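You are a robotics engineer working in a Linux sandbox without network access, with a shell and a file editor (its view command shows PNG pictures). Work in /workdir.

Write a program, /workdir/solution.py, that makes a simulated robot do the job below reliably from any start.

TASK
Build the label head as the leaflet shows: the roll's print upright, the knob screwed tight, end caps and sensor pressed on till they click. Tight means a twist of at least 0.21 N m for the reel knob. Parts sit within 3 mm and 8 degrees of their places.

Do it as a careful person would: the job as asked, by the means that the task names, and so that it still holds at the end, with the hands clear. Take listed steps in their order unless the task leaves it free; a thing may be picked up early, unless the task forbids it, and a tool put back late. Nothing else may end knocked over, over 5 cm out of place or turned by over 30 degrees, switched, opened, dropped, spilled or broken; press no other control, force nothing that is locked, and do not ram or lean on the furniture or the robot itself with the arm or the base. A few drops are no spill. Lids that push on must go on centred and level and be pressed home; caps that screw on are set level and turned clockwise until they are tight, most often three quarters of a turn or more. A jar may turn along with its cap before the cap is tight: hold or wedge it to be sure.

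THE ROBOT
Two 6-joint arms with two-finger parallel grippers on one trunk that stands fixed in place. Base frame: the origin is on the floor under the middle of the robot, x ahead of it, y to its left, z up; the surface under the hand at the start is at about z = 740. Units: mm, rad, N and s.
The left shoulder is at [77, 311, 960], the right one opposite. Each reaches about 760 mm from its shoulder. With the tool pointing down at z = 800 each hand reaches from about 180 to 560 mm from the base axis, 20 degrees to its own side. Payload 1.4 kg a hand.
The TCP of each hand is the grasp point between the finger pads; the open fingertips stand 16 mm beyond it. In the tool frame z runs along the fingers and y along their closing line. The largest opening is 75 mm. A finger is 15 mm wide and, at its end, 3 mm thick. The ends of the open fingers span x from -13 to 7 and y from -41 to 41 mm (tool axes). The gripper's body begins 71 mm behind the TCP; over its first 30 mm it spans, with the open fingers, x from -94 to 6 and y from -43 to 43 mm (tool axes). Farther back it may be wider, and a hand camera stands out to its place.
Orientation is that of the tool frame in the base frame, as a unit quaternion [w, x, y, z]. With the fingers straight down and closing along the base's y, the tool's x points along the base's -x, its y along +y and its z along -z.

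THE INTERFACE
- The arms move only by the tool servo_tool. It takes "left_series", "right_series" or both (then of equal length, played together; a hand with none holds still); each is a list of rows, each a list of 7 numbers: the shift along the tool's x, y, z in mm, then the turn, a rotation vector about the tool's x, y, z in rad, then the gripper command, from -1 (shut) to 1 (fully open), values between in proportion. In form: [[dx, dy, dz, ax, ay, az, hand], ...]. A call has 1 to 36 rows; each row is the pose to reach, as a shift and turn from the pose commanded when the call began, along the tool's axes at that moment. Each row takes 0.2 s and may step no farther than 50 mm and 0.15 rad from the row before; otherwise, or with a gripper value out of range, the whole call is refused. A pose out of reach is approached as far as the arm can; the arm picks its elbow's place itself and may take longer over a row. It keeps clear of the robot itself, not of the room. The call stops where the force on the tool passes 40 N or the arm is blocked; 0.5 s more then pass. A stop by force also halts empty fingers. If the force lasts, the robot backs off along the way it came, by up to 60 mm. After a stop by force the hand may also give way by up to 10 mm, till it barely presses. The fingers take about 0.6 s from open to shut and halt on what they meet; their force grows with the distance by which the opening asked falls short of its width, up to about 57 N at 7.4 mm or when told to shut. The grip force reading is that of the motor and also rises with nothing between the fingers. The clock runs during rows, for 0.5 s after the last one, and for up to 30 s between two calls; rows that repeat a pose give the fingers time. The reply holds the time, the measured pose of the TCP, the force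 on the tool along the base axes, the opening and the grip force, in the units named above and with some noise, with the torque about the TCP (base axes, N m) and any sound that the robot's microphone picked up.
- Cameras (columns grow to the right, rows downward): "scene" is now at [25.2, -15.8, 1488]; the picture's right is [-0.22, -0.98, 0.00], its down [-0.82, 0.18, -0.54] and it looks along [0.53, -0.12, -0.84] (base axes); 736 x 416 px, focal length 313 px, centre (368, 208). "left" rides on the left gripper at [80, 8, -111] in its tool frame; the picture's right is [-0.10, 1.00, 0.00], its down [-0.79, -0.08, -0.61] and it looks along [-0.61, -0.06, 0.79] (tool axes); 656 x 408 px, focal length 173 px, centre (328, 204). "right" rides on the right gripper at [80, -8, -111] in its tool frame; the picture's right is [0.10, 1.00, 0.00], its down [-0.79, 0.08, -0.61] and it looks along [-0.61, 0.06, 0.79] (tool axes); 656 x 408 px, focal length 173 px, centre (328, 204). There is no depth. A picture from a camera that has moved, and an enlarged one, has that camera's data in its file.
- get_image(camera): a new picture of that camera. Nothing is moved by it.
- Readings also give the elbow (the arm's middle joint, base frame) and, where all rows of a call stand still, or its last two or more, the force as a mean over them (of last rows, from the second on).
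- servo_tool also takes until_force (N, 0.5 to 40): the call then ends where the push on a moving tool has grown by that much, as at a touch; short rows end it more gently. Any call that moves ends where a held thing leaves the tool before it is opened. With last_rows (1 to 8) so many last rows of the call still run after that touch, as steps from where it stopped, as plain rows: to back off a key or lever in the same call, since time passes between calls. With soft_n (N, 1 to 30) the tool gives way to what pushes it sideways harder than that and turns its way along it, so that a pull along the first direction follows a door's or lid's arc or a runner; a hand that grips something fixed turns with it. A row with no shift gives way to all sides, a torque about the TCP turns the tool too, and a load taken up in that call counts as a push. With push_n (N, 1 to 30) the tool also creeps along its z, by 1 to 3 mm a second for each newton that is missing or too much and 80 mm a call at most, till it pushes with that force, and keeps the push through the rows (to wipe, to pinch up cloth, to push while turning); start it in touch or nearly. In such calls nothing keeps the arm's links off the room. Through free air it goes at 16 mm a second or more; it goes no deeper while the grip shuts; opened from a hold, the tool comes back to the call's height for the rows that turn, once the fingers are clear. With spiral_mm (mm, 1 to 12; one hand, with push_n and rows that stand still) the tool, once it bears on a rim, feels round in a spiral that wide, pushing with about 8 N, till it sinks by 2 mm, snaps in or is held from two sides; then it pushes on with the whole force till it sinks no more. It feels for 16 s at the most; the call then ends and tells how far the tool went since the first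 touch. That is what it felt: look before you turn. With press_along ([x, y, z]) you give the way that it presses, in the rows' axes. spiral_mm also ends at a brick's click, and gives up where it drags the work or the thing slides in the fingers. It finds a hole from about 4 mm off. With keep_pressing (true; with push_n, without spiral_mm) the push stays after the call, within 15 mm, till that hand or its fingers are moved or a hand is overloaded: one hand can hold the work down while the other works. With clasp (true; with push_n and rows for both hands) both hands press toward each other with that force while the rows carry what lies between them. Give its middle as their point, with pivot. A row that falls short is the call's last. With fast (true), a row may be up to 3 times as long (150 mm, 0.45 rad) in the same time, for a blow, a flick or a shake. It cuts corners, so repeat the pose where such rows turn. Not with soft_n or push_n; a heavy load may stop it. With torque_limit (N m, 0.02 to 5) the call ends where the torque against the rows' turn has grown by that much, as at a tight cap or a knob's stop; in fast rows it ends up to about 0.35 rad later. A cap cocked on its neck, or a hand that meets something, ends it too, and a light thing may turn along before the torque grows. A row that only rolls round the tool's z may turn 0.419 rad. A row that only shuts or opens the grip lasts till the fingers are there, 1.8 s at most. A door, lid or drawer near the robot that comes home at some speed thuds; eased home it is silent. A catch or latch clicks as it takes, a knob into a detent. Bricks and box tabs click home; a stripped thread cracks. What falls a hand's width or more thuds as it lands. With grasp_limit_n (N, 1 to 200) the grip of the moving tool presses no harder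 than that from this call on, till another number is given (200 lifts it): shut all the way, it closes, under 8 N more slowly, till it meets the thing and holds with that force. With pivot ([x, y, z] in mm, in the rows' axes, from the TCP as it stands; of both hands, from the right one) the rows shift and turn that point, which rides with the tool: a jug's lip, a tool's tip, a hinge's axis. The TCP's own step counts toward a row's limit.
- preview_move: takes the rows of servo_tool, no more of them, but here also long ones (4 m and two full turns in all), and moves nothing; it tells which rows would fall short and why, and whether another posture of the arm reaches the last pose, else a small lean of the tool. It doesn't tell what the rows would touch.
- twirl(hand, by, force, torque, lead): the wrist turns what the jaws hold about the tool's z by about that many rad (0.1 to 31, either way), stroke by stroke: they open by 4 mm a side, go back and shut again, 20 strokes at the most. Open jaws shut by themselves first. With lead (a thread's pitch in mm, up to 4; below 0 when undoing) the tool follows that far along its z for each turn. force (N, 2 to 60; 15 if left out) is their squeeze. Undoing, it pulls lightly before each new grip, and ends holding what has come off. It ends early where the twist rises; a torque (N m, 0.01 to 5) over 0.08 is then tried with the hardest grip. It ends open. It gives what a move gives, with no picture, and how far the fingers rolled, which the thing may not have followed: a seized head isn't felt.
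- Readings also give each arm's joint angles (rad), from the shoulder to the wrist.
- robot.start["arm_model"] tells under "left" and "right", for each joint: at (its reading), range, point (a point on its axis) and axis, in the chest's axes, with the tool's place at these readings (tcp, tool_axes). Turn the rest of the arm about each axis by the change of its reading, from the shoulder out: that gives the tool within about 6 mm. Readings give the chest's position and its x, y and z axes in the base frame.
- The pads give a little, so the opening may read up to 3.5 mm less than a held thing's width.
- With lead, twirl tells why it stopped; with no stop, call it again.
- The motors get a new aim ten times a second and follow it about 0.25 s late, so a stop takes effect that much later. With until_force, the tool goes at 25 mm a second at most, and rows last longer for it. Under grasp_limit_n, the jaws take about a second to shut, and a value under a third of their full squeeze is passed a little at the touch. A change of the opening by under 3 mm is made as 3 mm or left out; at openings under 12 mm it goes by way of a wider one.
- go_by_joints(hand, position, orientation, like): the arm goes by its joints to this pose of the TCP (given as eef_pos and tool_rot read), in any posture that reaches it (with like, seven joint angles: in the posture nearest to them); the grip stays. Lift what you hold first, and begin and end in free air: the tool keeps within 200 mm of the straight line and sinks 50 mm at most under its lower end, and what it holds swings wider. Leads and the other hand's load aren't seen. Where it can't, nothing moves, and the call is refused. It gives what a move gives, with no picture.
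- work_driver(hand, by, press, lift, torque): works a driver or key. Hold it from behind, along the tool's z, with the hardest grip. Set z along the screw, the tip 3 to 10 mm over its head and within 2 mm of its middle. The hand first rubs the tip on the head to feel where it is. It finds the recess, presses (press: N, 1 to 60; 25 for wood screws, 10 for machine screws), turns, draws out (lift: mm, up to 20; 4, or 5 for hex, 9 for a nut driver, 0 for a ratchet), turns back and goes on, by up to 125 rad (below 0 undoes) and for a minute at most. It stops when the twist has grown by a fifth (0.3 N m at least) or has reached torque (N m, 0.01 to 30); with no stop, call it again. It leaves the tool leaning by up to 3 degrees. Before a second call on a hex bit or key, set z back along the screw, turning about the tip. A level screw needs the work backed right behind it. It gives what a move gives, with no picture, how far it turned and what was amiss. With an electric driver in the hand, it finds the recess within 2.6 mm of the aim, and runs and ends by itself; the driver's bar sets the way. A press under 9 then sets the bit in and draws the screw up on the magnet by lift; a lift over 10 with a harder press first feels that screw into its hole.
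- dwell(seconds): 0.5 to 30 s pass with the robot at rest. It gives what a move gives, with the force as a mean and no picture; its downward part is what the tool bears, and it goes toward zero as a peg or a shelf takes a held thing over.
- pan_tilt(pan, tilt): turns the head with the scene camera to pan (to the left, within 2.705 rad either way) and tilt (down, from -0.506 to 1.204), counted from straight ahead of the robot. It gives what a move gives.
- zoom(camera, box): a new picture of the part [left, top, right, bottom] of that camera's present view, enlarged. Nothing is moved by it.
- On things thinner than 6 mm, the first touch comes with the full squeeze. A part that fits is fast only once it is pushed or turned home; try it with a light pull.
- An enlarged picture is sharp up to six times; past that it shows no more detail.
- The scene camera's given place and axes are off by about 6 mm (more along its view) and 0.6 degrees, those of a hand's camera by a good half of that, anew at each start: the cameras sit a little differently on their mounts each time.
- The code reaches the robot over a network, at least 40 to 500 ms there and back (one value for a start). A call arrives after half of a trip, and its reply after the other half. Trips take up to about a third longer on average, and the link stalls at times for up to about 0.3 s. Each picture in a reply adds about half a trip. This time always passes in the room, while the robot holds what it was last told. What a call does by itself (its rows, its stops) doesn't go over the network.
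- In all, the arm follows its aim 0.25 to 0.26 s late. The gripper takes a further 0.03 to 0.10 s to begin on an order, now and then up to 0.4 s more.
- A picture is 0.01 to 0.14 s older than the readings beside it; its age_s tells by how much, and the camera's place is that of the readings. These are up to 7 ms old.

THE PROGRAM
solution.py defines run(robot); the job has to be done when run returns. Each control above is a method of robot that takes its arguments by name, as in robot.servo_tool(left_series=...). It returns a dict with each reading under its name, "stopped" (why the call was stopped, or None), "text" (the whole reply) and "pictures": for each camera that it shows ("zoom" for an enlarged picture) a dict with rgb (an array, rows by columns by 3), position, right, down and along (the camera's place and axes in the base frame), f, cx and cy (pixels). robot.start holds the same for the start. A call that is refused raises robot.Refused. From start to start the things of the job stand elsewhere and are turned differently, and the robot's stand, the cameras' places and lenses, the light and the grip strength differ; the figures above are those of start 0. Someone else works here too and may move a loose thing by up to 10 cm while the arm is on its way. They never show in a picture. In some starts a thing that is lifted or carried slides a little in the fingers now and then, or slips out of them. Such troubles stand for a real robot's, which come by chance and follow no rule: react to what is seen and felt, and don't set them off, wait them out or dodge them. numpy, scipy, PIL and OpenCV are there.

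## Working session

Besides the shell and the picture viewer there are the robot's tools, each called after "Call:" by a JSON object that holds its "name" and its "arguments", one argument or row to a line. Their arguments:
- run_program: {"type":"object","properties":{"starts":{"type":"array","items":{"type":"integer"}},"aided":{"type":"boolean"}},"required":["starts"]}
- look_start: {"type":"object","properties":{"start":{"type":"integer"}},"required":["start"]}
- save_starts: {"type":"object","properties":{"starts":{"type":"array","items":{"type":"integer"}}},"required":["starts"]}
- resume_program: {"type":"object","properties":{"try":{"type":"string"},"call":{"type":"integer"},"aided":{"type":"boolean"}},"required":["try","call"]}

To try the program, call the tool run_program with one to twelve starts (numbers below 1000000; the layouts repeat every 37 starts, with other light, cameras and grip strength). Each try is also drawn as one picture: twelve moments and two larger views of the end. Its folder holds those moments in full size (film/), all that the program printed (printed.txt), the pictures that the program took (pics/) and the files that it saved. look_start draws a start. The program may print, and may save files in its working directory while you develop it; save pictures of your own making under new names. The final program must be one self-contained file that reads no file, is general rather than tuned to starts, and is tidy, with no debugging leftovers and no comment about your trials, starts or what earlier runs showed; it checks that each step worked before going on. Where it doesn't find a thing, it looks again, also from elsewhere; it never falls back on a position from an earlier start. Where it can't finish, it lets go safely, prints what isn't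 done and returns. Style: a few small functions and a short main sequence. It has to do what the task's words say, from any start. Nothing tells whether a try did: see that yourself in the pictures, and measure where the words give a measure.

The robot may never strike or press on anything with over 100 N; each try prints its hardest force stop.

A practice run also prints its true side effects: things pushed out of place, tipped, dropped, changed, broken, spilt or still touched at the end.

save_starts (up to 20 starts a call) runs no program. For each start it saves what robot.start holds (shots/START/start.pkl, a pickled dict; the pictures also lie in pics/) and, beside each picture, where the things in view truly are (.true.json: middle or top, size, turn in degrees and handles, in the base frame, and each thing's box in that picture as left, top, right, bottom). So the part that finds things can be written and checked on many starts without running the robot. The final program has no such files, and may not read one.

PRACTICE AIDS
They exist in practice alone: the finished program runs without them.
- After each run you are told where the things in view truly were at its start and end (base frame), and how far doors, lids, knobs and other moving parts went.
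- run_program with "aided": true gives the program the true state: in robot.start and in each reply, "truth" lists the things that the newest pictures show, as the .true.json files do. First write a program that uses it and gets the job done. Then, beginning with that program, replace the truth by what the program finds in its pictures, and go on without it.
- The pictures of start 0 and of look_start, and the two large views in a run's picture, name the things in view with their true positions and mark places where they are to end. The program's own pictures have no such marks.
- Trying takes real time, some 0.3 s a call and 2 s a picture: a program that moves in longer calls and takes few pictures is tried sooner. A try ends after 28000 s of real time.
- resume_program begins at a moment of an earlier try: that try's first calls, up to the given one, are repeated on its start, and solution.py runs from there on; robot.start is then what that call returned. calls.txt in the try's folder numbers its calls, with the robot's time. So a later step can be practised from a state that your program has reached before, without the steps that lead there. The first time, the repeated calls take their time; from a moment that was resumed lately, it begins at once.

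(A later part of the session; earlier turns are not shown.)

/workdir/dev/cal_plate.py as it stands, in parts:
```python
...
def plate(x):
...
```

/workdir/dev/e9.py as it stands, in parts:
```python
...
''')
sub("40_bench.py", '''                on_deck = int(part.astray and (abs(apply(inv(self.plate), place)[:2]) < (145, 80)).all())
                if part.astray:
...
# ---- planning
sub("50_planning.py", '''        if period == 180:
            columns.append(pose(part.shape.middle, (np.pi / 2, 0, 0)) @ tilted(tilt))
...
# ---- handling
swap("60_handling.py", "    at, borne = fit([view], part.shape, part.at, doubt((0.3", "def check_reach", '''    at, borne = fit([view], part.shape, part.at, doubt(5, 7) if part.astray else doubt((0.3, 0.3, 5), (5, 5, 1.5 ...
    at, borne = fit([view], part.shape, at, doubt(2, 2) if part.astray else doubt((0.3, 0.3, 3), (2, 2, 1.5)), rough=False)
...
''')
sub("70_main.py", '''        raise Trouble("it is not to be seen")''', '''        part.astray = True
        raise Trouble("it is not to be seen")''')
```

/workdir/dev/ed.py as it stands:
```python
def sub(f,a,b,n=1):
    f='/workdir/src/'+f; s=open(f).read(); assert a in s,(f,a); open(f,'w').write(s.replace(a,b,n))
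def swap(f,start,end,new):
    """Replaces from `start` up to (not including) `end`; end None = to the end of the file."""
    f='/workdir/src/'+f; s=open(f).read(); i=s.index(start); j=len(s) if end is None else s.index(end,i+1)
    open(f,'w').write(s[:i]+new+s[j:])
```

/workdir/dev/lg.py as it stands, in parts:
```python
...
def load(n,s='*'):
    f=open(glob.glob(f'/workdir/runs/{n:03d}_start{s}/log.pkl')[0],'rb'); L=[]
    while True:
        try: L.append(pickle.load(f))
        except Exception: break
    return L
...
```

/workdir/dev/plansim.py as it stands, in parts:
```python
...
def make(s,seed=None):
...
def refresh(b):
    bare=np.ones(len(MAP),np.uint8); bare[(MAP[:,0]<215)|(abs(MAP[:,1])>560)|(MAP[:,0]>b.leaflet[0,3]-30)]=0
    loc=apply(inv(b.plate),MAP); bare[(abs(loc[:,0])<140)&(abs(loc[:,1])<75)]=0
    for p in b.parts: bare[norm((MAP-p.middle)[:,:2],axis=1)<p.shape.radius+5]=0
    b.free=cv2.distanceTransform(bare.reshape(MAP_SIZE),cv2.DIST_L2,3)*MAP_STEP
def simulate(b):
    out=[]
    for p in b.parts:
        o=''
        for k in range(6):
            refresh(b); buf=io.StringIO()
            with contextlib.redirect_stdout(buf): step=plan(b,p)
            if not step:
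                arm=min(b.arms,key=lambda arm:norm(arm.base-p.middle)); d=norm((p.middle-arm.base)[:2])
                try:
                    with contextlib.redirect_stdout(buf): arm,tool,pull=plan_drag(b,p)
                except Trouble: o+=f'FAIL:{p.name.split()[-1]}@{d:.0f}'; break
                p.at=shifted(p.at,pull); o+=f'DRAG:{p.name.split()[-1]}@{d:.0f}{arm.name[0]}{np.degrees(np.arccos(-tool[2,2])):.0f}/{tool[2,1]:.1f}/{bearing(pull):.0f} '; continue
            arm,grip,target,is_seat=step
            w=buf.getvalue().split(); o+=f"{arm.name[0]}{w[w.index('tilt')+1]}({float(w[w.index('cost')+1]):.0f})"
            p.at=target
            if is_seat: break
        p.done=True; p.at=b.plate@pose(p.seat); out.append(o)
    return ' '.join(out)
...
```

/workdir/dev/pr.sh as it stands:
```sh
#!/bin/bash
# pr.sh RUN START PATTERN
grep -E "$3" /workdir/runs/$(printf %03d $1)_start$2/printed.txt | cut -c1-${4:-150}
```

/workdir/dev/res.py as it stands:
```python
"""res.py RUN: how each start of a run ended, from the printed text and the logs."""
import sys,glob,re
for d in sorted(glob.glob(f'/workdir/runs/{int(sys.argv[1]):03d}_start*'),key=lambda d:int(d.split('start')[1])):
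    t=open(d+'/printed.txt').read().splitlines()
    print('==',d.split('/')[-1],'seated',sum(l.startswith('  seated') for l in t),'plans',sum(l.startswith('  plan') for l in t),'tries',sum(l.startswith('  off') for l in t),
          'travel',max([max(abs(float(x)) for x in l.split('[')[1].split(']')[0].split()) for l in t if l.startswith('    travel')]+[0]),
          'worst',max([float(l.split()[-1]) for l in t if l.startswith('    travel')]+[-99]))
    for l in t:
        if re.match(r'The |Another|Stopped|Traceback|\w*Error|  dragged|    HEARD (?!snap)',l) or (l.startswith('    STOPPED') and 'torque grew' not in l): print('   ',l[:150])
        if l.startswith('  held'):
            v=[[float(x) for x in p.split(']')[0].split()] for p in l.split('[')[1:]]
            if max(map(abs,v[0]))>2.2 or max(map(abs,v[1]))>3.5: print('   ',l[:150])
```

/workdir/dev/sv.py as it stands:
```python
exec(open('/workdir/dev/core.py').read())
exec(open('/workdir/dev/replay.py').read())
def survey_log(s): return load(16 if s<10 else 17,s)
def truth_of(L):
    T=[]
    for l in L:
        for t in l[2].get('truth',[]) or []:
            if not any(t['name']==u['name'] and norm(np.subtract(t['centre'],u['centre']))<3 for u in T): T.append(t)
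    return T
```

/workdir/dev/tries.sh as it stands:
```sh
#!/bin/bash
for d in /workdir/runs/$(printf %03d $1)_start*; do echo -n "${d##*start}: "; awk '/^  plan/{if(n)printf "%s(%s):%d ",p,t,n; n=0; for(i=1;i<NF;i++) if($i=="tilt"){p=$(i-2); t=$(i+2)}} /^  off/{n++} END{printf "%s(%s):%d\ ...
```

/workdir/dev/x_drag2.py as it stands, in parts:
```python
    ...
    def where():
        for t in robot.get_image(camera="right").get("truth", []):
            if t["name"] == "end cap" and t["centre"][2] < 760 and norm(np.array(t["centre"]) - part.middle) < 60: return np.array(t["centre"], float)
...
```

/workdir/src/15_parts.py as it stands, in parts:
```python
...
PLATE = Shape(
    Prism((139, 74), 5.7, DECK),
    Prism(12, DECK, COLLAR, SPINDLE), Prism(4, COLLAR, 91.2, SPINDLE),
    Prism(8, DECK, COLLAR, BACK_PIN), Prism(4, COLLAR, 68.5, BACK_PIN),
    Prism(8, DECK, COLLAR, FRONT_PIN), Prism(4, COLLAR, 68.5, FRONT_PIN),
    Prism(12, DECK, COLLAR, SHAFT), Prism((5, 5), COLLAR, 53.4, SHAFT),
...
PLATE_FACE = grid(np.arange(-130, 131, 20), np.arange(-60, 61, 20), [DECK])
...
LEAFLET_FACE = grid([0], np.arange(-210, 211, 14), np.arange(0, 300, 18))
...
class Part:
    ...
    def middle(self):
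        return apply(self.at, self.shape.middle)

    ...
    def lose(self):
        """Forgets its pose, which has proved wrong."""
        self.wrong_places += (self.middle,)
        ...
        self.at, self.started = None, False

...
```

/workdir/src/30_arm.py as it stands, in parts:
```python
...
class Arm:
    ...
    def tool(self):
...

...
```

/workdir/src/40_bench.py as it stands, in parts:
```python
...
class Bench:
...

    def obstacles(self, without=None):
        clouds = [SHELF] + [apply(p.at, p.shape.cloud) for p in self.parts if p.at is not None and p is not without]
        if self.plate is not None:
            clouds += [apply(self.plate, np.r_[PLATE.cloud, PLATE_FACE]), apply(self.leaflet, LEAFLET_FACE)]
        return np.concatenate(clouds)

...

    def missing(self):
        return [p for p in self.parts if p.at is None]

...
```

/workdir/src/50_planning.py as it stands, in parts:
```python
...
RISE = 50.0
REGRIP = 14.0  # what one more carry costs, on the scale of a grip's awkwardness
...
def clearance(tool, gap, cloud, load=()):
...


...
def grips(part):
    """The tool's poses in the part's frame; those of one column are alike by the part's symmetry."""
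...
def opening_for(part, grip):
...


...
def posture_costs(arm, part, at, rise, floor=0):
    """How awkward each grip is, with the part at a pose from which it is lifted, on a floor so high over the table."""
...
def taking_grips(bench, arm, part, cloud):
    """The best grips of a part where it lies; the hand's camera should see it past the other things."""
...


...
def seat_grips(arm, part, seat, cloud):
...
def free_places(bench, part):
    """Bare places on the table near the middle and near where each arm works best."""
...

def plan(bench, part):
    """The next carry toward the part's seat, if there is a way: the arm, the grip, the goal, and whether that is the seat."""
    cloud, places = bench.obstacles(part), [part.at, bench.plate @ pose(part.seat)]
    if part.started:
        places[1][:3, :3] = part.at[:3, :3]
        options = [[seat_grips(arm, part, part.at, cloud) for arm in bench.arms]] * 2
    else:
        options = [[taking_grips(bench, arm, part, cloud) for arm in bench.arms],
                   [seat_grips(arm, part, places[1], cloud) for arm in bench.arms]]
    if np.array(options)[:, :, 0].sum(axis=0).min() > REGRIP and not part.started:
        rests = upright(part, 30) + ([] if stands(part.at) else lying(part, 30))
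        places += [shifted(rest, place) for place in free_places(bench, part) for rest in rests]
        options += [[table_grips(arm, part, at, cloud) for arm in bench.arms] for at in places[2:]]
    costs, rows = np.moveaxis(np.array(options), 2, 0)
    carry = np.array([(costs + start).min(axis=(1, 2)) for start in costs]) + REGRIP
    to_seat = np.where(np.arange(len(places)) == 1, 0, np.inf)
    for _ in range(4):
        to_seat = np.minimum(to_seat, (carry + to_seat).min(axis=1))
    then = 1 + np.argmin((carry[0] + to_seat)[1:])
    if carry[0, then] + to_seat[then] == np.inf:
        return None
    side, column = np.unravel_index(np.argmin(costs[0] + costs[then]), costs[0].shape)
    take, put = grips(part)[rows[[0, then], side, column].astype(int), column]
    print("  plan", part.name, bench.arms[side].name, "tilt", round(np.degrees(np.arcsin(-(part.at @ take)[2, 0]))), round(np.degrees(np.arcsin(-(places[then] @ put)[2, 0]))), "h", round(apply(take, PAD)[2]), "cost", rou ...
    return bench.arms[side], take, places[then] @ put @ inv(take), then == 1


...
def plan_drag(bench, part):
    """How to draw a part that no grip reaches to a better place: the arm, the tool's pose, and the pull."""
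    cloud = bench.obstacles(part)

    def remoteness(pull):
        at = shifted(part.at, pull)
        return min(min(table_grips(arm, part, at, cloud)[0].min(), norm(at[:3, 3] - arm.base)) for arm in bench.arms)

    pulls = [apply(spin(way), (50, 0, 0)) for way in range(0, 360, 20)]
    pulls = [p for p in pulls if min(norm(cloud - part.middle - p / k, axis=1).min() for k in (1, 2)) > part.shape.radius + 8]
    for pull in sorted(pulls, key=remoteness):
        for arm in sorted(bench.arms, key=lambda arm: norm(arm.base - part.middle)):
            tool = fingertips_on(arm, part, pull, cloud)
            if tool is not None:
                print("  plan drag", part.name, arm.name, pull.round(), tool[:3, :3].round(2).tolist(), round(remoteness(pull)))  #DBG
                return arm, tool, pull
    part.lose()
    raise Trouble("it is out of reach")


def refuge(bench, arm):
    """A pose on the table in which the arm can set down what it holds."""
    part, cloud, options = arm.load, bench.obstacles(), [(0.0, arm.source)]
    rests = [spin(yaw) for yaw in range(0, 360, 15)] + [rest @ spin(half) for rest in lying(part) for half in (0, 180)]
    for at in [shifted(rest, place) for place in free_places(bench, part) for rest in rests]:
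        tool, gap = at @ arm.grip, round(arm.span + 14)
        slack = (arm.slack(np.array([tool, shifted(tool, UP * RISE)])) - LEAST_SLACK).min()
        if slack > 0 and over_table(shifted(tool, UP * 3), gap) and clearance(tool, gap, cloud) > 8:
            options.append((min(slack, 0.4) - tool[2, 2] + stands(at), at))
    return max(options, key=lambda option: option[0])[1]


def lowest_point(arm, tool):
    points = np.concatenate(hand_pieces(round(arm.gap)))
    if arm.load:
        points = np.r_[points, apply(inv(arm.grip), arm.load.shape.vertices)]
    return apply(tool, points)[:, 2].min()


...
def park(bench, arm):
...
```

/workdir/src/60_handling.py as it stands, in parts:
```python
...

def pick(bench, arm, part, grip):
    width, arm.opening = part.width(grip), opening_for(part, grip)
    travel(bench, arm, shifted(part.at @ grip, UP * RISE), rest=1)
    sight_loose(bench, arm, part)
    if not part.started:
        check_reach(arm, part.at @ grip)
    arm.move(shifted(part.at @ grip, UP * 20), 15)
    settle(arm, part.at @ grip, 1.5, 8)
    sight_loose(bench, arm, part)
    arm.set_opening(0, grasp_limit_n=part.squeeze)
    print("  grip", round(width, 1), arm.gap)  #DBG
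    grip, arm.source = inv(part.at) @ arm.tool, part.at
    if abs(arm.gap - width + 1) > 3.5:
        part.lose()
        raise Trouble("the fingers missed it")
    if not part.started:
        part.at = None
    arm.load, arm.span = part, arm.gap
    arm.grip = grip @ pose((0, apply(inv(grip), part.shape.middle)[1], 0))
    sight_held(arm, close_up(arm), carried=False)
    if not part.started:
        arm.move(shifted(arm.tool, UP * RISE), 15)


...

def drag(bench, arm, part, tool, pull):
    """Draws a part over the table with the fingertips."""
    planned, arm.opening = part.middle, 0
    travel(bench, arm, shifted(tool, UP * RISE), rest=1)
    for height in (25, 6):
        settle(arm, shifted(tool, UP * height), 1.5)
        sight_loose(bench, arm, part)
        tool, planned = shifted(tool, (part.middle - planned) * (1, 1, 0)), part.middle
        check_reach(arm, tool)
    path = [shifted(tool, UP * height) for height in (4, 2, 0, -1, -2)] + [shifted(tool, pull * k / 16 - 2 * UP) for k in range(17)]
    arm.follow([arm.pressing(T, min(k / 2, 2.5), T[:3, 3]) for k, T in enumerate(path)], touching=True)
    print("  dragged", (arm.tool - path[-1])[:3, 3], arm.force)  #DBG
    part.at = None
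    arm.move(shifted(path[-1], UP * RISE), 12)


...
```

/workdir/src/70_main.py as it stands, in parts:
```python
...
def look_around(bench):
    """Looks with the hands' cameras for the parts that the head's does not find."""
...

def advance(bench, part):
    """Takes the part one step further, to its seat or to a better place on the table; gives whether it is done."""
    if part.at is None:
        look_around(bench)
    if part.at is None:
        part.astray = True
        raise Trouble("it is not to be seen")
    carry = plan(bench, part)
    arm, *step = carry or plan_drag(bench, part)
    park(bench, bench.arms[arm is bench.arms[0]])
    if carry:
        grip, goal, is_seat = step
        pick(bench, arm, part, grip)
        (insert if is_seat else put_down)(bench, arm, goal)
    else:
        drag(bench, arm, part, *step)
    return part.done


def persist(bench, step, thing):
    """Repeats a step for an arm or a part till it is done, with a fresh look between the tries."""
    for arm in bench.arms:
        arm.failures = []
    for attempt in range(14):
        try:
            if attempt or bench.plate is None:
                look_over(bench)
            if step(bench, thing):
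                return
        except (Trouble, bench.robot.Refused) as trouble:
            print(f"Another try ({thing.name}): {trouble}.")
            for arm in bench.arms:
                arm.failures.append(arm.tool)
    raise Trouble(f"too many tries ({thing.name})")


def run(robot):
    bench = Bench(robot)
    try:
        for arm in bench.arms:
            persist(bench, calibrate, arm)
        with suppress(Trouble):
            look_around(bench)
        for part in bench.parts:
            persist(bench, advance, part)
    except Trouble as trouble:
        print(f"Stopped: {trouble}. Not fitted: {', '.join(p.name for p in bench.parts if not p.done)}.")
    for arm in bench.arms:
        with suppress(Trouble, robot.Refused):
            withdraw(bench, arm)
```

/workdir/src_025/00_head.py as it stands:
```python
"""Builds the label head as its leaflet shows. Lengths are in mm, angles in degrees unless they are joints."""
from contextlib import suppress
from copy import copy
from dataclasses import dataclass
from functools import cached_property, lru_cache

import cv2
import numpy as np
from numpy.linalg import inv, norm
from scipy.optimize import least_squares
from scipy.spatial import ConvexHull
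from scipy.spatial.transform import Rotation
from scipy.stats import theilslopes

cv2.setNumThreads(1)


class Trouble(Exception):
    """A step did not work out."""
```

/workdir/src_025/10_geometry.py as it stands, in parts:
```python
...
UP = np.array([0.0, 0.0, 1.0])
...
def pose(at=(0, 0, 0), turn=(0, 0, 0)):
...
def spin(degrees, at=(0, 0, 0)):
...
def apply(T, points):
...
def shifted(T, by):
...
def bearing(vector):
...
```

Call:
{"name": "look_start", "arguments": {
  "start": 13
}}

```text
t: 0.0
left_eef_pos: [294.9, 410.3, 959.5]
left_tool_rot: [-0.001, -0.002, 1.0, 0.007]
left_contact_force: [-0.9, -0.5, 0.5]
left_torque: [0.02, 0.02, 0.04]
left_finger_gap: 75.0
left_finger_force: 0.1
left_joint angles: [-0.37, 0.105, 0.0, 1.796, 1.236, 1.585, -0.367]
left_elbow: [105.1, 316.8, 1223.1]
right_eef_pos: [292.1, -264.6, 962.7]
right_tool_rot: [-0.001, 0.0, 1.0, 0.003]
right_contact_force: [-1.2, 0.6, -0.4]
right_torque: [0.0, -0.02, -0.05]
right_finger_gap: 75.0
right_finger_force: 0.1
right_joint angles: [0.124, 0.028, 0.0, 1.868, 1.248, 1.566, 0.124]
right_elbow: [87.1, -296.9, 1224.0]
chest position: [0.1, -0.0, 960.2]
chest axes: [[1.0, -0.0002, 0.0], [0.0002, 1.0, 0.0], [0.0, 0.0, 1.0]]
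head pan, tilt: [-0.105, 1.012]
pictures: runs/031_start13/pics/000_scene.png, runs/031_start13/pics/000_right.png, runs/031_start13/pics/000_left.png
```

View /workdir/runs/031_start13/pics/000_scene.png

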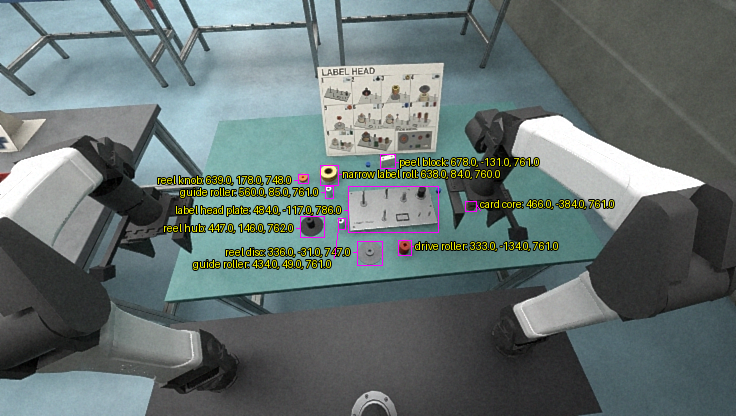

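```bash
cd /workdir && grep -E "plan|Another" runs/020_start13/printed.txt | cut -c1-160; cat > dev/t17.py <<'E'
exec(open('/workdir/dev/plansim.py').read().split("if __name__")[0])
b=make(13)
for p in b.parts[:6]: p.done=True; p.at=b.plate@pose(p.seat)
p=b.parts[6]; refresh(b)
for arm in b.arms:
    costs=posture_costs(arm,p,p.at,RISE)
    print(arm.name,np.isfinite(costs).sum(),costs.min())
    idx=np.argsort(costs.ravel())[:min(14,np.isfinite(costs).sum())]
    for k in idx:
        r,c=np.unravel_index(k,costs.shape); g=grips(p)[r,c]; tool=p.at@g; gap=opening_for(p,g)
        rooms={}
        for name,cloud in [('leaf',apply(b.leaflet,LEAFLET_FACE)),('plate',apply(b.plate,np.r_[PLATE.cloud,PLATE_FACE]))]+[(q.name,apply(q.at,q.shape.cloud)) for q in b.parts if q is not p]:
            m=min(clearance(shifted(tool,UP*l),gap,cloud) for l in (0,25,50))
            if m<15: rooms[name]=round(m)
        print(round(costs[r,c]),'tilt',round(np.degrees(np.arccos(-tool[2,2]))),'head',round(bearing(tool[:3,2])),rooms)
E
python dev/t17.py
```

```text
  plan reel hub left tilt 24 24 h 24 cost 7.2 0.0 from [443. 131. 740.] to [499. -43. 759.]
  plan label roll left tilt 36 36 h 20 cost 15.4 0.0 from [633.  67. 740.] to [500. -43. 762.]
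  plan reel disc right tilt -12 -12 h 11 cost 3.7 0.0 from [331. -45. 740.] to [498. -45. 803.]
  plan reel knob left tilt 30 30 h 9 cost 30.6 0.0 from [634. 160. 740.] to [500. -42. 818.]
  plan back guide roller left tilt 18 18 h 18 cost 3.4 15.9 from [556.  69. 740.] to [336.  80. 740.]
  plan back guide roller right tilt 6 6 h 18 cost 1.9 0.0 from [341.  78. 740.] to [ 519. -121.  759.]
  plan front guide roller right tilt 12 12 h 18 cost 2.1 0.0 from [430.  34. 740.] to [ 435. -104.  759.]
  plan back end cap right tilt 0 0 h 8 cost 0.7 0.0 from [ 534. -308.  740.] to [ 520. -122.  801.]
  plan drag front end cap right [-47.  17.   0.] [[0.05, -0.86, 0.51], [-0.88, 0.21, 0.43], [-0.47, -0.47, -0.74]] 8
  plan front end cap right tilt 42 42 h 9 cost 21.8 0.0 from [631. -62. 740.] to [ 434. -102.  801.]
  plan card core right tilt 0 0 h 20 cost 0.0 0.0 from [ 460. -399.  740.] to [ 514. -239.  759.]
  plan drive roller right tilt 0 0 h 18 cost 0.9 0.0 from [ 328. -149.  740.] to [ 504. -180.  759.]
  plan peel block right tilt 42 42 h 32 cost 37.1 0.0 from [ 672. -147.  740.] to [ 433. -232.  756.]
  plan gap sensor right tilt 0 0 h 24 cost 0.1 43.4 from [ 469. -445.  748.] to [324.   8. 749.]
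  plan gap sensor left tilt -39 51 h 22 cost 29.4 0.0 from [328.   8. 749.] to [ 433. -162.  756.]
left 0 inf
right 37 10.12885055372636
10 tilt 51 head 31 {'plate': 0, 'back guide roller': 5, 'peel block': -5}
10 tilt 51 head 26 {'plate': -3, 'back guide roller': -9, 'peel block': -2}
10 tilt 51 head 16 {'plate': -10, 'back guide roller': -13, 'peel block': 6}
10 tilt 51 head 21 {'plate': -10, 'back guide roller': -13, 'peel block': 2}
10 tilt 51 head 11 {'plate': -10, 'reel hub': 1, 'label roll': 10, 'reel disc': 1, 'back guide roller': -13, 'peel block': 9}
10 tilt 51 head 36 {'plate': 0, 'peel block': -7}
10 tilt 51 head 6 {'plate': -4, 'reel hub': -5, 'label roll': -4, 'reel disc': -5, 'reel knob': 8, 'back guide roller': -10, 'peel block': 12}
11 tilt 48 head 21 {'plate': -9, 'back guide roller': -10, 'peel block': 2}
11 tilt 54 head 26 {'plate': -8, 'back guide roller': -9, 'peel block': -1}
11 tilt 54 head 21 {'plate': -12, 'back guide roller': -11, 'peel block': 2}
11 tilt 54 head 16 {'plate': -11, 'back guide roller': -11, 'peel block': 6}
11 tilt 54 head 41 {'plate': -7, 'peel block': -8}
11 tilt 54 head 31 {'plate': -7, 'back guide roller': 5, 'peel block': -5}
11 tilt 54 head 1 {'plate': -7, 'reel hub': -12, 'label roll': -11, 'reel disc': -8, 'reel knob': 0, 'back guide roller': 4}
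```

```bash
cd /workdir && cat > dev/t17.py <<'E'
exec(open('/workdir/dev/plansim.py').read().split("if __name__")[0])
def status(b,p):
    refresh(b); buf=io.StringIO()
    with contextlib.redirect_stdout(buf):
        r=plan(b,p)
        if not r:
            at=p.at
            try: plan_drag(b,p)
            except Trouble: p.at=at; p.wrong_places=(); p.astray=False; print('FAIL')
    return buf.getvalue().strip()[:150]
for built in (0,6):
  for without in (None,10):
    b=make(13)
    for p in b.parts[:built]: p.done=True; p.at=b.plate@pose(p.seat)
    if without: b.parts[without].at=spin(0,(300,-300,740))
    print(built,without,status(b,b.parts[6]))
E
python dev/t17.py
```

```text
0 None plan back end cap right tilt 48 48 h 9 cost 38.0 16.0 from [683. -60. 740.] to [308.  96. 740.]
0 10 plan back end cap right tilt 48 48 h 9 cost 26.2 16.0 from [683. -60. 740.] to [308.  96. 740.]
6 None FAIL
6 10 plan back end cap right tilt 48 48 h 9 cost 28.1 16.0 from [683. -60. 740.] to [ 400. -324.  740.]
```

```bash
cd /workdir && cp -r src src_031 && cat > dev/e10.py <<'E'
exec(open('/workdir/dev/ed.py').read())
sub("00_head.py","import dataclass\n","import dataclass, replace\n")
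sub("40_bench.py",'''    def missing(self):''','''    def supposing(self, poses):
        """The bench as it would be with some parts at other poses."""
        other = copy(self)
        other.parts = [replace(p, at=poses[p]) if p in poses else p for p in self.parts]
        return other

    def missing(self):''')
sub("50_planning.py",'''def plan(bench, part):
    """The next carry toward the part's seat, if there is a way: the arm, the grip, the goal, and whether that is the seat."""
''','''def plan(bench, part, aside):
    """The next carry toward the part's seat, if there is a way: the arm, the grip, the goal, and whether that is the seat.

    A part that is set aside goes to a place on the table from which it is easily fitted later."""
''')
sub("50_planning.py",'''    if np.array(options)[:, :, 0].sum(axis=0).min() > REGRIP and not part.started:''','''    if aside or np.array(options)[:, :, 0].sum(axis=0).min() > REGRIP and not part.started:''')
sub("50_planning.py",'''    to_seat = np.where(np.arange''','''    carry[:, 0], carry[0, :1 + aside] = np.inf, np.inf
    to_seat = np.where(np.arange''')
sub("50_planning.py",'''    then = 1 + np.argmin((carry[0] + to_seat)[1:])''','''    then = np.argmin(carry[0] + to_seat)''')
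sub("50_planning.py",'''"""How to draw a part that no grip reaches to a better place: the arm, the tool's pose, and the pull."""''','''"""How to draw a part that no grip reaches to a better place, if there is a way: the arm, its pose, and the pull."""''')
sub("50_planning.py",'''                return arm, tool, pull
    part.lose()
    raise Trouble("it is out of reach")
''','''                return arm, tool, pull


def access(bench, part):
    """How awkward it is to get at the part, by a grip or else by drawing it; infinite if impossible."""
    cost = min(taking_grips(bench, arm, part, bench.obstacles(part))[0].min() for arm in bench.arms)
    return 150 if cost == np.inf and plan_drag(bench, part) else cost


def gets_barred(bench, part):
    """Whether the parts that go on before it will be in the way of the hand that takes it."""
    built = {p: bench.plate @ pose(p.seat) for p in bench.parts[:bench.parts.index(part)]}
    later = access(bench.supposing(built), part)
    print("  access later", part.name, round(min(later, 999)))  #DBG
    return later > 25 and later >= access(bench, part) + 25


def blocker(bench, part):
    """The loose part that most bars the way to this one, if there is one that can be set aside."""
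    near = {p: norm(p.middle - part.middle) for p in bench.parts if p.at is not None and not (p is part or p.done or p.started)}
    near = sorted((p for p in near if near[p] < 200), key=lambda p: (access(bench.supposing({p: None}), part), near[p]))
    return next((p for p in near if access(bench, p) < np.inf), None)
''')
swap("70_main.py","def advance(bench, part):","def persist(",'''def advance(bench, part, aside=False):
    """Takes the part one step toward its seat, or toward a better place on the table; gives whether it is there."""
    if part.at is None:
        look_around(bench)
    if part.at is None:
        part.astray = True
        raise Trouble("it is not to be seen")
    if carry := plan(bench, part, aside):
        arm, grip, goal, is_seat = carry
        pick(bench, arm, part, grip)
        (insert if is_seat else put_down)(bench, arm, goal)
        return is_seat or aside
    if draw := plan_drag(bench, part):
        drag(bench, part, *draw)
    elif other := blocker(bench, part):
        set_aside(bench, other)
    else:
        part.lose()
        raise Trouble("it is out of reach")
    return False


def set_aside(bench, part):
    return advance(bench, part, aside=True)


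''')
sub("70_main.py",'''        for part in bench.parts:
            persist(bench, advance, part)
''','''        for part in bench.parts:
            if part.at is not None and gets_barred(bench, part):
                with suppress(Trouble):
                    persist(bench, set_aside, part)
        for part in bench.parts:
            persist(bench, advance, part)
''')
sub("60_handling.py",'''def pick(bench, arm, part, grip):
''','''def pick(bench, arm, part, grip):
    park(bench, bench.other(arm))
''')
sub("60_handling.py",'''def drag(bench, arm, part, tool, pull):
    """Draws a part over the table with the fingertips."""
''','''def drag(bench, part, arm, tool, pull):
    """Draws a part over the table with the fingertips."""
    park(bench, bench.other(arm))
''')
sub("40_bench.py",'''    def obstacles(self''','''    def other(self, arm):
        return self.arms[arm is self.arms[0]]

    def obstacles(self''')
s=open('/workdir/dev/plansim.py').read()
i=s.index('def simulate'); j=s.index("if __name__")
s=s[:i]+'''def step(b,p,aside,depth=0):
    refresh(b); buf=io.StringIO()
    with contextlib.redirect_stdout(buf):
        c=plan(b,p,aside); d=None if c else plan_drag(b,p); o=None if c or d else blocker(b,p)
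    nm=p.name.split()[-1]; dist=min(norm((p.middle-a.base)[:2]) for a in b.arms)
    if c:
        arm,grip,target,is_seat=c; w=buf.getvalue().split(); p.at=target
        return is_seat or aside,f"{'ASIDE:'+nm+':' if aside else ''}{arm.name[0]}{w[w.index('tilt')+1]}({float(w[w.index('cost')+1]):.0f})"
    if d:
        arm,tool,pull=d; p.at=shifted(p.at,pull)
        return False,f'DRAG:{nm}@{dist:.0f}{arm.name[0]}{np.degrees(np.arccos(-tool[2,2])):.0f}/{bearing(pull):.0f} '
    if o and depth<3: return False,'BLOCK['+step(b,o,True,depth+1)[1]+']'
    return True,f'FAIL:{nm}@{dist:.0f}'
def until(b,p,aside):
    o=''
    for k in range(8):
        fin,t=step(b,p,aside); o+=t
        if fin: return o
    return o+'FAIL:loop'
def simulate(b):
    out=[]; refresh(b); t0=time.time()
    for p in b.parts:
        with contextlib.redirect_stdout(io.StringIO()): g=gets_barred(b,p)
        if g: out.append(until(b,p,True))
    out.append(f'|{time.time()-t0:.0f}s|')
    for p in b.parts:
        out.append(until(b,p,False)); p.done=True; p.at=b.plate@pose(p.seat)
    return ' '.join(out)
'''+s[j:]
open('/workdir/dev/plansim.py','w').write(s)
E
python dev/e10.py && dev/mk.sh && (timeout 550 python dev/plansim.py 13 13:2 1 2 10:1 > /tmp/p1.txt 2>&1 & timeout 550 python dev/plansim.py 10 15 6 13:1 13:3 > /tmp/p2.txt 2>&1; wait); cat /tmp/p1.txt /tmp/p2.txt
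```

```text
13 37s ASIDE:cap:r48(38) |7s| l30(10) l36(17) r18(4) l30(33) r18(5) l24(7) r-6(2) r0(0) r0(0) r6(1) r42(41) r0(0)r48(16)r12(2)
13:2 35s |4s| l30(10) l42(25) r18(5) l42(39) r18(5) l30(11) r54(44)r-6(2) r-12(6) r0(0) r6(1) r30(17) r0(0)l48(16)r12(2)
1 28s ASIDE:roller:l54(32) |4s| l36(15) l24(7) l24(7) l24(27) l36(19) l-12(4) r24(55)l36(15) r36(15) r42(21) r42(22) r24(9) r-36(17)l30(10)
2 27s |3s| l0(0)r0(0) r24(8) r0(0) r24(16) l0(0)r0(2) l30(11) r-6(3) r-12(3) r0(0) r0(1) r-6(0) r48(16)r12(2)
10:1 45s |3s| l0(0)r0(0) l0(0)r0(0) r-6(2) l42(14)r6(10) l0(0)r24(7) l36(10)r-12(3) r24(7) DRAG:cap@690r48/-160 r42(22) r54(85) r42(29) r42(43) r18(3)l48(16)r30(10)
10 38s |2s| l-6(1)r0(0) l6(0)r0(0) r0(0) l30(7)r6(9) l0(0)r24(7) l48(18)r-12(3) r24(7) DRAG:cap@736r64/180 r54(24)r-6(3) r57(84) r42(29) r42(43) r48(16)r30(10)
15 29s |2s| r24(7) l30(10) l30(11) r42(36) l42(14)r12(4) r36(16) r30(11) r30(11) r0(0) r0(1) r0(0) r30(7)l-39(16)r12(3)
6 35s |1s| l-6(2) l-6(2) l-6(1) l18(14) l24(7) l0(0) r42(21) r30(10) r30(10) r30(15) r12(2) r54(25)r48(16)l6(1)
13:1 31s |5s| r24(9) l36(15) r18(5) l30(32) r24(10) l24(7) r42(29) r0(0) r0(0) r6(1) r30(16) r-39(16)r12(2)
13:3 28s |4s| l30(10) l36(15) r18(4) l30(32) r0(5) l24(7) r42(32) r18(4) r0(0) r6(1) r42(30) r-36(17)r12(2)
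```

```bash
cd /workdir && dev/pr.sh 26 10 "plan|Another" ; cat > dev/t17.py <<'E'
exec(open('/workdir/dev/plansim.py').read().split("if __name__")[0])
b=make(10)
print(b.plate[:3,3], bearing(b.plate[:,0]), b.leaflet[:3,3])
for p in b.parts: print(p.name, p.middle.round(), round(p.at[2,2],1), [round(norm((p.middle-a.base)[:2])) for a in b.arms])
for p in b.parts[:8]: p.done=True; p.at=b.plate@pose(p.seat)
p=b.parts[8]; refresh(b); cloud=b.obstacles(p)
tilt=lambda T: round(np.degrees(np.arccos(-T[2,2])))
for arm in b.arms:
    c,r=taking_grips(b,arm,p,cloud); print(arm.name,'take',[(tilt(grips(p)[r[k],k]),round(c[k])) for k in np.argsort(c)[:8] if c[k]<999])
    c,r=seat_grips(arm,p,b.plate@pose(p.seat),cloud); print(arm.name,'seat',[(tilt(grips(p)[r[k],k]),round(c[k])) for k in np.argsort(c) if c[k]<999][::3])
print(free_places(b,p))
E
python dev/t17.py
```

```text
Another try (left): the plate was not seen in one place throughout.
  plan reel hub left tilt 24 24 h 24 cost 6.7 0.0 from [542. 156. 740.] to [434. -78. 759.]
  plan label roll left tilt 24 24 h 20 cost 6.7 0.0 from [450. 313. 740.] to [434. -79. 762.]
  plan reel disc right tilt 0 0 h 10 cost 0.0 0.0 from [374.  74. 740.] to [435. -81. 803.]
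  plan reel knob left tilt 36 36 h 9 cost 32.3 0.0 from [639. 200. 740.] to [434. -78. 818.]
  plan back guide roller left tilt 48 48 h 18 cost 17.9 17.8 from [662.  70. 740.] to [348.  -4. 740.]
  plan back guide roller right tilt 18 18 h 18 cost 3.8 0.0 from [349.  -7. 740.] to [511. -55. 759.]
  plan front guide roller left tilt 0 0 h 18 cost 0.0 15.4 from [446. 385. 740.] to [396.  92. 740.]
  plan front guide roller right tilt -6 -6 h 18 cost 1.6 0.0 from [396.  93. 740.] to [ 495. -141.  759.]
  plan drag back end cap right [-50.   0.   0.] [[0.03, -0.56, 0.83], [-1.0, -0.01, 0.02], [-0.0, -0.83, -0.56]] 11
  plan drag back end cap right [-50.   0.   0.] [[0.02, -0.62, 0.79], [-1.0, -0.02, 0.02], [-0.0, -0.79, -0.62]] 10
  plan drag back end cap right [-50.   0.   0.] [[0.02, -0.62, 0.79], [-1.0, -0.02, 0.02], [-0.0, -0.79, -0.62]] 10
  plan drag back end cap right [-50.   0.   0.] [[0.02, -0.62, 0.79], [-1.0, -0.02, 0.02], [-0.0, -0.79, -0.62]] 10
  plan drag back end cap right [-50.   0.   0.] [[0.02, -0.62, 0.79], [-1.0, -0.02, 0.02], [-0.0, -0.79, -0.62]] 10
  plan drag back end cap right [-47. -17.   0.] [[0.02, -0.62, 0.79], [-1.0, -0.02, 0.02], [-0.0, -0.79, -0.62]] 10
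  plan drag back end cap right [-50.   0.   0.] [[0.02, -0.62, 0.79], [-1.0, -0.02, 0.02], [-0.0, -0.79, -0.62]] 10
  plan back end cap right tilt 54 54 h 9 cost 23.9 16.2 from [ 758. -284.  740.] to [ 384. -420.  740.]
  plan back end cap right tilt -6 -6 h 8 cost 2.2 0.0 from [ 383. -420.  740.] to [511. -56. 801.]
  plan front end cap right tilt 12 12 h 8 cost 3.3 0.0 from [471.   3. 740.] to [ 495. -139.  801.]
  plan card core right tilt 36 36 h 20 cost 17.5 0.0 from [ 403. -230.  740.] to [630. -58. 759.]
Another try (card core): it slipped out of the fingers.
  plan card core right tilt 36 36 h 20 cost 17.5 0.0 from [ 397. -232.  740.] to [629. -57. 759.]
  plan drive roller right tilt 24 24 h 18 cost 7.8 0.0 from [ 381. -299.  740.] to [570. -66. 759.]
  plan peel block right tilt 30 30 h 18 cost 10.5 0.0 from [ 470. -383.  740.] to [ 627. -137.  756.]
  plan gap sensor right tilt 48 -42 h 22 cost 15.8 17.8 from [ 540. -238.  749.] to [ 464. -292.  740.]
  plan gap sensor right tilt 12 12 h 22 cost 2.6 0.0 from [ 462. -292.  740.] to [ 555. -139.  756.]
[ 579. -122.  740.] 1.0 [787.94   5.38 740.28]
reel hub [543. 151. 762.] 1.0 [505, 661]
label roll [451. 309. 760.] 1.0 [391, 724]
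reel disc [374.  70. 747.] 1.0 [389, 485]
reel knob [639. 195. 748.] 1.0 [588, 762]
back guide roller [447. 380. 761.] 1.0 [395, 782]
front guide roller [662.  65. 761.] 1.0 [646, 704]
back end cap [471.  -2. 747.] 1.0 [510, 508]
front end cap [ 796. -286.  747.] 1.0 [941, 736]
card core [ 403. -234.  761.] 1.0 [635, 349]
drive roller [ 381. -303.  760.] 1.0 [683, 321]
peel block [ 470. -387.  761.] 1.0 [800, 419]
gap sensor [ 526. -262.  749.] 0.0 [730, 468]
left take [(42, 7), (42, 8), (48, 9), (48, 10), (42, 10), (51, 10), (51, 11), (54, 12)]
left seat [(66, 111)]
right take [(0, 0), (6, 0), (6, 0), (12, 1), (0, 1), (6, 1), (6, 1), (12, 1)]
right seat [(57, 71), (60, 75), (54, 77), (60, 85), (51, 94), (51, 104)]
[array([308.,   0., 740.]), array([388.,  20., 740.]), array([428., 232., 740.]), array([ 344., -140.,  740.]), array([400., 400., 740.]), array([ 356., -420.,  740.])]
```

```bash
cd /workdir && for d in runs/0{17,18,19,2[0-9],30}_start*; do [ -f $d/printed.txt ] && echo "$(basename $d) $(grep 'find plate' $d/printed.txt | awk '{gsub(/[\[\]]/," "); printf "(%d,%d) ", $3,$4}' | tr ' ' '\n' | awk -F'[(,)]' 'NF>2{ if ((($2-x)^2+($3-y)^2)>400) printf "(%d,%d) ",$2,$3; x=$2;y=$3}')"; done | awk 'NF>2'; python - <<'E'
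import pickle,numpy as np
for s in range(20):
    st=pickle.load(open(f'/workdir/dev/state{s}.pkl','rb')); P=st['plate']
    seats=[(-90,20),(-12,40),(-30,-45),(45,25),(106,36),(30,-45),(100,-45)]
    print(s,P[:2,3].round(),round(np.degrees(np.arctan2(P[1,0],P[0,0]))),[round(min(np.linalg.norm(P[:2,:2]@x+P[:2,3]-(60,300*k)) for k in (1,-1))) for x in seats])
E
```

```text
026_start10 (578,-117) (524,-95) 
026_start8 (372,-78) (405,-130) 
027_start10 (578,-117) (524,-95) 
028_start10 (578,-117) (524,-95) 
029_start1 (568,54) (341,15) 
0 [ 509. -111.] -89 [545, 529, 459, 496, 494, 434, 415]
1 [571.  58.] -78 [533, 591, 511, 613, 626, 550, 548]
2 [ 378. -177.] 175 [417, 337, 389, 290, 230, 338, 284]
3 [ 466. -117.] 174 [517, 437, 494, 394, 336, 445, 392]
4 [456.  32.] 8 [401, 443, 468, 497, 542, 521, 584]
5 [417. -19.] -89 [440, 494, 425, 450, 432, 400, 362]
6 [514.  68.] -88 [492, 540, 456, 554, 560, 487, 491]
7 [431. -76.] -9 [384, 452, 382, 484, 539, 431, 491]
8 [372. -82.] 88 [316, 342, 402, 391, 392, 435, 459]
9 [430.   0.] -90 [443, 501, 423, 470, 450, 423, 382]
10 [ 579. -122.] 1 [472, 551, 507, 599, 661, 566, 634]
11 [489. -83.] -162 [568, 488, 519, 433, 371, 461, 393]
12 [ 513. -108.] -98 [559, 533, 471, 493, 481, 438, 407]
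13 [ 484. -117.] -90 [521, 503, 435, 470, 466, 409, 388]
14 [ 472. -101.] -12 [405, 474, 407, 508, 565, 457, 518]
15 [ 478. -113.] -102 [531, 498, 442, 454, 438, 404, 367]
16 [ 347. -104.] 61 [259, 320, 345, 379, 425, 395, 457]
17 [428. 239.] -90 [389, 411, 324, 407, 437, 336, 361]
18 [480. -50.] -90 [511, 529, 468, 490, 478, 435, 404]
19 [ 480. -150.] -90 [501, 488, 416, 457, 458, 394, 378]
```

Call:
{"name": "run_program", "arguments": {
  "starts": [47,50],
  "aided": true
}}

```text
start 47: the program ran to its end; ended at 1069 s after 636 calls; force stops 0; side effects: none; picture: runs/032_start47/film.png
truly, at the start (base frame, mm): label head plate middle [579.0, -122.0, 786.0], turned 1.0 degrees; reel hub middle [543.0, 151.0, 762.0], turned -61.0 degrees; narrow label roll middle [451.0, 309.0, 760.0], turned 47.0 degrees; reel disc middle [374.0, 70.0, 747.0], turned -60.0 degrees; guide roller middle [447.0, 380.0, 761.0], turned 125.0 degrees; guide roller middle [662.0, 65.0, 761.0], turned -168.0 degrees; drive roller middle [381.0, -303.0, 761.0], turned 55.0 degrees; card core middle [403.0, -234.0, 761.0], turned -13.0 degrees; peel block middle [470.0, -387.0, 761.0], turned -156.0 degrees; reel knob middle [639.0, 195.0, 748.0], turned 150.0 degrees; end cap middle [471.0, -2.0, 747.0], turned 91.0 degrees; gap sensor middle [526.0, -262.0, 749.0], turned -34.0 degrees
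truly, at the end (base frame, mm): label head plate middle [579.0, -121.0, 786.0], turned 1.0 degrees; reel hub middle [488.0, -102.0, 781.0], turned -170.0 degrees; narrow label roll middle [488.0, -103.0, 782.0], turned 149.0 degrees; reel disc middle [488.0, -102.0, 811.0], turned 6.0 degrees; guide roller middle [549.0, -167.0, 780.0], turned 48.0 degrees; guide roller middle [566.0, -81.0, 780.0], turned -162.0 degrees; drive roller middle [623.0, -96.0, 780.0], turned -180.0 degrees; card core middle [685.0, -84.0, 780.0], turned 58.0 degrees; peel block middle [680.0, -166.0, 777.0], turned -179.0 degrees; reel knob middle [488.0, -102.0, 827.0], turned 44.0 degrees; end cap middle [566.0, -82.0, 808.0], turned 123.0 degrees; end cap middle [549.0, -167.0, 808.0], turned -41.0 degrees; gap sensor middle [609.0, -166.0, 780.0], turned 0.0 degrees
..............................................................................................................................................................................................................................................................................................................................................................................................................................................................................................................................................................................................................................................................................................................................................................................................................................................................................................................................................................................................................................................................................................................................................................................................................................................................................................................................................................................................................................................................................................................................................................................................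.....................................................................................................................................................................................................................................................................................................................................................................................................................................................................................................................................................................................................................................................................................................................................................................................................................................................................................................................................................................................................

start 50: the program ran to its end; ended at 1122 s after 631 calls; force stops 0; side effects: none; picture: runs/032_start50/film.png
truly, at the start (base frame, mm): label head plate middle [484.0, -117.0, 786.0], turned -90.0 degrees; reel hub middle [447.0, 146.0, 762.0], turned 102.0 degrees; narrow label roll middle [638.0, 84.0, 760.0], turned -38.0 degrees; reel disc middle [336.0, -31.0, 747.0], turned 43.0 degrees; guide roller middle [434.0, 49.0, 761.0], turned 93.0 degrees; guide roller middle [560.0, 85.0, 761.0], turned 102.0 degrees; drive roller middle [333.0, -134.0, 761.0], turned -68.0 degrees; card core middle [466.0, -384.0, 761.0], turned -13.0 degrees; peel block middle [678.0, -131.0, 761.0], turned -78.0 degrees; reel knob middle [639.0, 178.0, 748.0], turned 63.0 degrees; end cap middle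 [683.0, -60.0, 747.0], turned 106.0 degrees; end cap middle [540.0, -293.0, 747.0], turned -95.0 degrees; gap sensor middle [479.0, -453.0, 749.0], turned 10.0 degrees
truly, at the end (base frame, mm): label head plate middle [484.0, -118.0, 786.0], turned -91.0 degrees; reel hub middle [506.0, -28.0, 781.0], turned -21.0 degrees; narrow label roll middle [506.0, -28.0, 782.0], turned -91.0 degrees; reel disc middle [505.0, -28.0, 811.0], turned -47.0 degrees; guide roller middle [440.0, -88.0, 780.0], turned -52.0 degrees; guide roller middle [525.0, -105.0, 780.0], turned 134.0 degrees; drive roller middle [509.0, -163.0, 780.0], turned 179.0 degrees; card core middle [519.0, -223.0, 780.0], turned -168.0 degrees; peel block middle [439.0, -218.0, 777.0], turned -91.0 degrees; reel knob middle [505.0, -28.0, 827.0], turned -58.0 degrees; end cap middle [440.0, -87.0, 808.0], turned -180.0 degrees; end cap middle [525.0, -106.0, 808.0], turned -93.0 degrees; gap sensor middle [439.0, -147.0, 780.0], turned 89.0 degrees
.................................................................................................................................................................................................................................................................................................................................................................................................................................................................................................................................................................................................................................................................................................................................................................................................................................................................................................................................................................................................................................................................................................................................................................................................................................................................................................................................................................................................................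..................................................................................................................................................................................................................................................................................................................................................................................................................................................................................................................................................................................................................................................................................................................................................................................................................................................................................................................................................................................................................................................................................................................................................................................
```

```bash
cd /workdir; python dev/res.py 32 | uniq -c; dev/tries.sh 32; dev/pr.sh 32 47 "plan|Another|STOPPED|hidden|access" | grep -v torque; dev/pr.sh 32 50 "plan|Another|STOPPED|hidden" | grep -v torque; ls runs/032_start47 | grep -v snap; cat runs/032_start47/printed.txt | tail -3 | cut -c1-100
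```

```text
      1 == 032_start47 seated 12 plans 22 tries 13 travel 6.5 worst -0.4
      1     Another try (reel disc): it is no longer where it was.
      1       dragged [ 3.1  -2.34 -0.9 ] [3.8 0.  0.6]
      1 == 032_start50 seated 12 plans 18 tries 12 travel 8.8 worst 0.2
      1       held label roll [ 4.39 -0.42  4.29] [ 0.37 -2.52 -0.31] 5.9 0.78 0.78
      1       held gap sensor [ 0.6   0.43 -0.22] [ 0.15 -3.51  0.13] 0.6 0.95 0.96
      1         STOPPED stopped in row 22 (right hand): the held thing left the tool; the commanded pose is now the measured one ] | right joints allow a turn abo
      1     Another try (gap sensor): it slipped out of the fingers.
      1       held gap sensor [ 0.65 -0.14  6.12] [ 0.06 -2.71  0.2 ] 3.8 0.88 0.88
47: hub(36):2 roll(0):1 disc(0):1 knob(6):1 roller(24):1 roller(-6):1 cap(24):1 cap(0):1 core(42):1 roller(42):1 block(42):1 sensor(24):1
50: hub(30):1 roll(42):1 disc(18):1 knob(36):1 roller(18):1 roller(18):1 cap(-6):1 cap(0):1 core(0):1 roller(6):1 block(42):1 sensor(12):1
  access later reel hub 1
  access later label roll 0
  access later reel disc 0
  access later reel knob 5
  access later back guide roller 9
  access later front guide roller 0
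  access later back end cap 0
  plan drag front end cap right [-50.   0.   0.] [[0.19, -0.49, 0.85], [-0.98, -0.1, 0.17], [-0.0, -0.87, -0.5]] 11
  access later front end cap 150
  plan drag front end cap right [-50.   0.   0.] [[0.19, -0.49, 0.85], [-0.98, -0.1, 0.17], [-0.0, -0.87, -0.5]] 11
  access later card core 0
  access later drive roller 0
  access later peel block 0
  access later gap sensor 0
  plan reel hub left tilt 36 36 h 24 cost 15.1 0.0 from [547. 150. 740.] to [ 493. -105.  759.]
  plan label roll left tilt 0 0 h 20 cost 0.0 14.0 from [454. 307. 740.] to [380. -44. 740.]
  plan label roll right tilt 0 0 h 20 cost 0.0 0.0 from [381. -42. 740.] to [ 493. -105.  762.]
  plan reel disc right tilt 0 0 h 10 cost 0.0 0.0 from [378.  68. 740.] to [ 492. -104.  803.]
Another try (reel disc): it is no longer where it was.
  plan reel disc right tilt 0 0 h 10 cost 0.0 0.0 from [372.   6. 740.] to [ 493. -105.  803.]
  plan reel knob left tilt 36 36 h 9 cost 10.1 23.6 from [643. 194. 740.] to [ 380. -156.  740.]
  plan reel knob right tilt 6 6 h 9 cost 9.6 0.0 from [ 386. -163.  740.] to [ 493. -105.  818.]
  plan back guide roller left tilt 48 48 h 18 cost 17.9 20.7 from [667.  64. 740.] to [396.  48. 740.]
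  plan back guide roller right tilt 24 24 h 18 cost 6.7 0.0 from [398.  46. 740.] to [571. -82. 759.]
  plan front guide roller left tilt 0 0 h 18 cost 0.3 15.7 from [450. 379. 740.] to [384. -28. 740.]
  plan front guide roller right tilt -6 -6 h 18 cost 1.6 0.0 from [384. -28. 740.] to [ 554. -168.  759.]
  plan back end cap right tilt 24 24 h 8 cost 7.2 0.0 from [476.  -3. 740.] to [570. -85. 801.]
  plan drag front end cap right [-50.   0.   0.] [[0.19, -0.49, 0.85], [-0.98, -0.1, 0.17], [-0.0, -0.87, -0.5]] 11
  plan front end cap right tilt 51 51 h 9 cost 20.6 15.1 from [ 751. -289.  740.] to [400.  20. 740.]
  plan front end cap right tilt 0 0 h 8 cost 1.1 0.0 from [403.  22. 740.] to [ 554. -168.  801.]
  plan card core right tilt 42 42 h 20 cost 57.2 0.0 from [ 408. -236.  740.] to [689. -86. 759.]
  plan drive roller right tilt 42 42 h 25 cost 27.9 0.0 from [ 387. -305.  740.] to [635. -94. 759.]
  plan peel block right tilt 42 42 h 32 cost 42.1 0.0 from [ 476. -388.  741.] to [ 685. -162.  756.]
  plan gap sensor right tilt 48 -42 h 22 cost 15.8 20.7 from [ 545. -243.  749.] to [ 376. -160.  740.]
  plan gap sensor right tilt 24 24 h 22 cost 6.7 0.0 from [ 376. -162.  740.] to [ 614. -167.  756.]
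  plan front end cap right tilt 48 48 h 9 cost 40.5 14.0 from [678. -44. 740.] to [ 368. -320.  740.]
  plan reel hub left tilt 30 30 h 24 cost 10.5 0.0 from [440. 160. 740.] to [499. -13. 759.]
  plan label roll left tilt 42 42 h 20 cost 20.9 0.0 from [631.  99. 740.] to [501. -13. 762.]
  plan reel disc right tilt 18 18 h 11 cost 4.7 0.0 from [331. -18. 740.] to [499. -15. 803.]
  plan reel knob left tilt 36 36 h 9 cost 36.3 0.0 from [631. 193. 740.] to [501. -13. 818.]
  plan back guide roller left tilt 24 24 h 18 cost 4.5 18.9 from [554. 100. 740.] to [336. 104. 740.]
  plan back guide roller right tilt 18 18 h 18 cost 4.9 0.0 from [338. 103. 740.] to [520. -91. 759.]
  plan front guide roller right tilt 18 18 h 18 cost 3.9 0.0 from [429.  63. 740.] to [437. -72. 759.]
  plan back end cap right tilt -6 -6 h 8 cost 2.2 0.0 from [ 538. -278.  740.] to [522. -92. 801.]
  plan front end cap right tilt 0 0 h 8 cost 0.0 0.0 from [ 369. -319.  740.] to [436. -72. 801.]
  plan card core right tilt 0 0 h 20 cost 0.0 0.0 from [ 465. -370.  740.] to [ 517. -208.  759.]
  plan drive roller right tilt 6 6 h 18 cost 1.0 0.0 from [ 330. -122.  740.] to [ 506. -147.  759.]
  plan peel block right tilt 42 42 h 32 cost 42.3 0.0 from [ 675. -115.  740.] to [ 436. -204.  756.]
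  plan gap sensor right tilt 0 0 h 24 cost 0.1 46.2 from [ 474. -416.  749.] to [ 324. -228.  749.]
  plan gap sensor right tilt -39 51 h 22 cost 16.0 16.2 from [ 325. -226.  749.] to [332.  -4. 740.]
    STOPPED stopped in row 22 (right hand): the held thing left the tool; the commanded pose is now the measured one ] | right joints allow a turn abo
Another try (gap sensor): it slipped out of the fingers.
  plan gap sensor left tilt 6 6 h 24 cost 0.4 46.0 from [297. -84. 749.] to [328.  28. 749.]
  plan gap sensor right tilt 48 -42 h 22 cost 15.8 16.2 from [329.  27. 749.] to [ 396. -332.  740.]
  plan gap sensor right tilt 12 12 h 22 cost 2.2 0.0 from [ 395. -331.  740.] to [ 435. -133.  756.]
calls.txt
film
film.png
log.pkl
pics
printed.txt
solution.py
    travel [ 0.7 -0.3 -1.2] 228 568 800 -13.8
cpu 85.991086714
....................................................................................................
```

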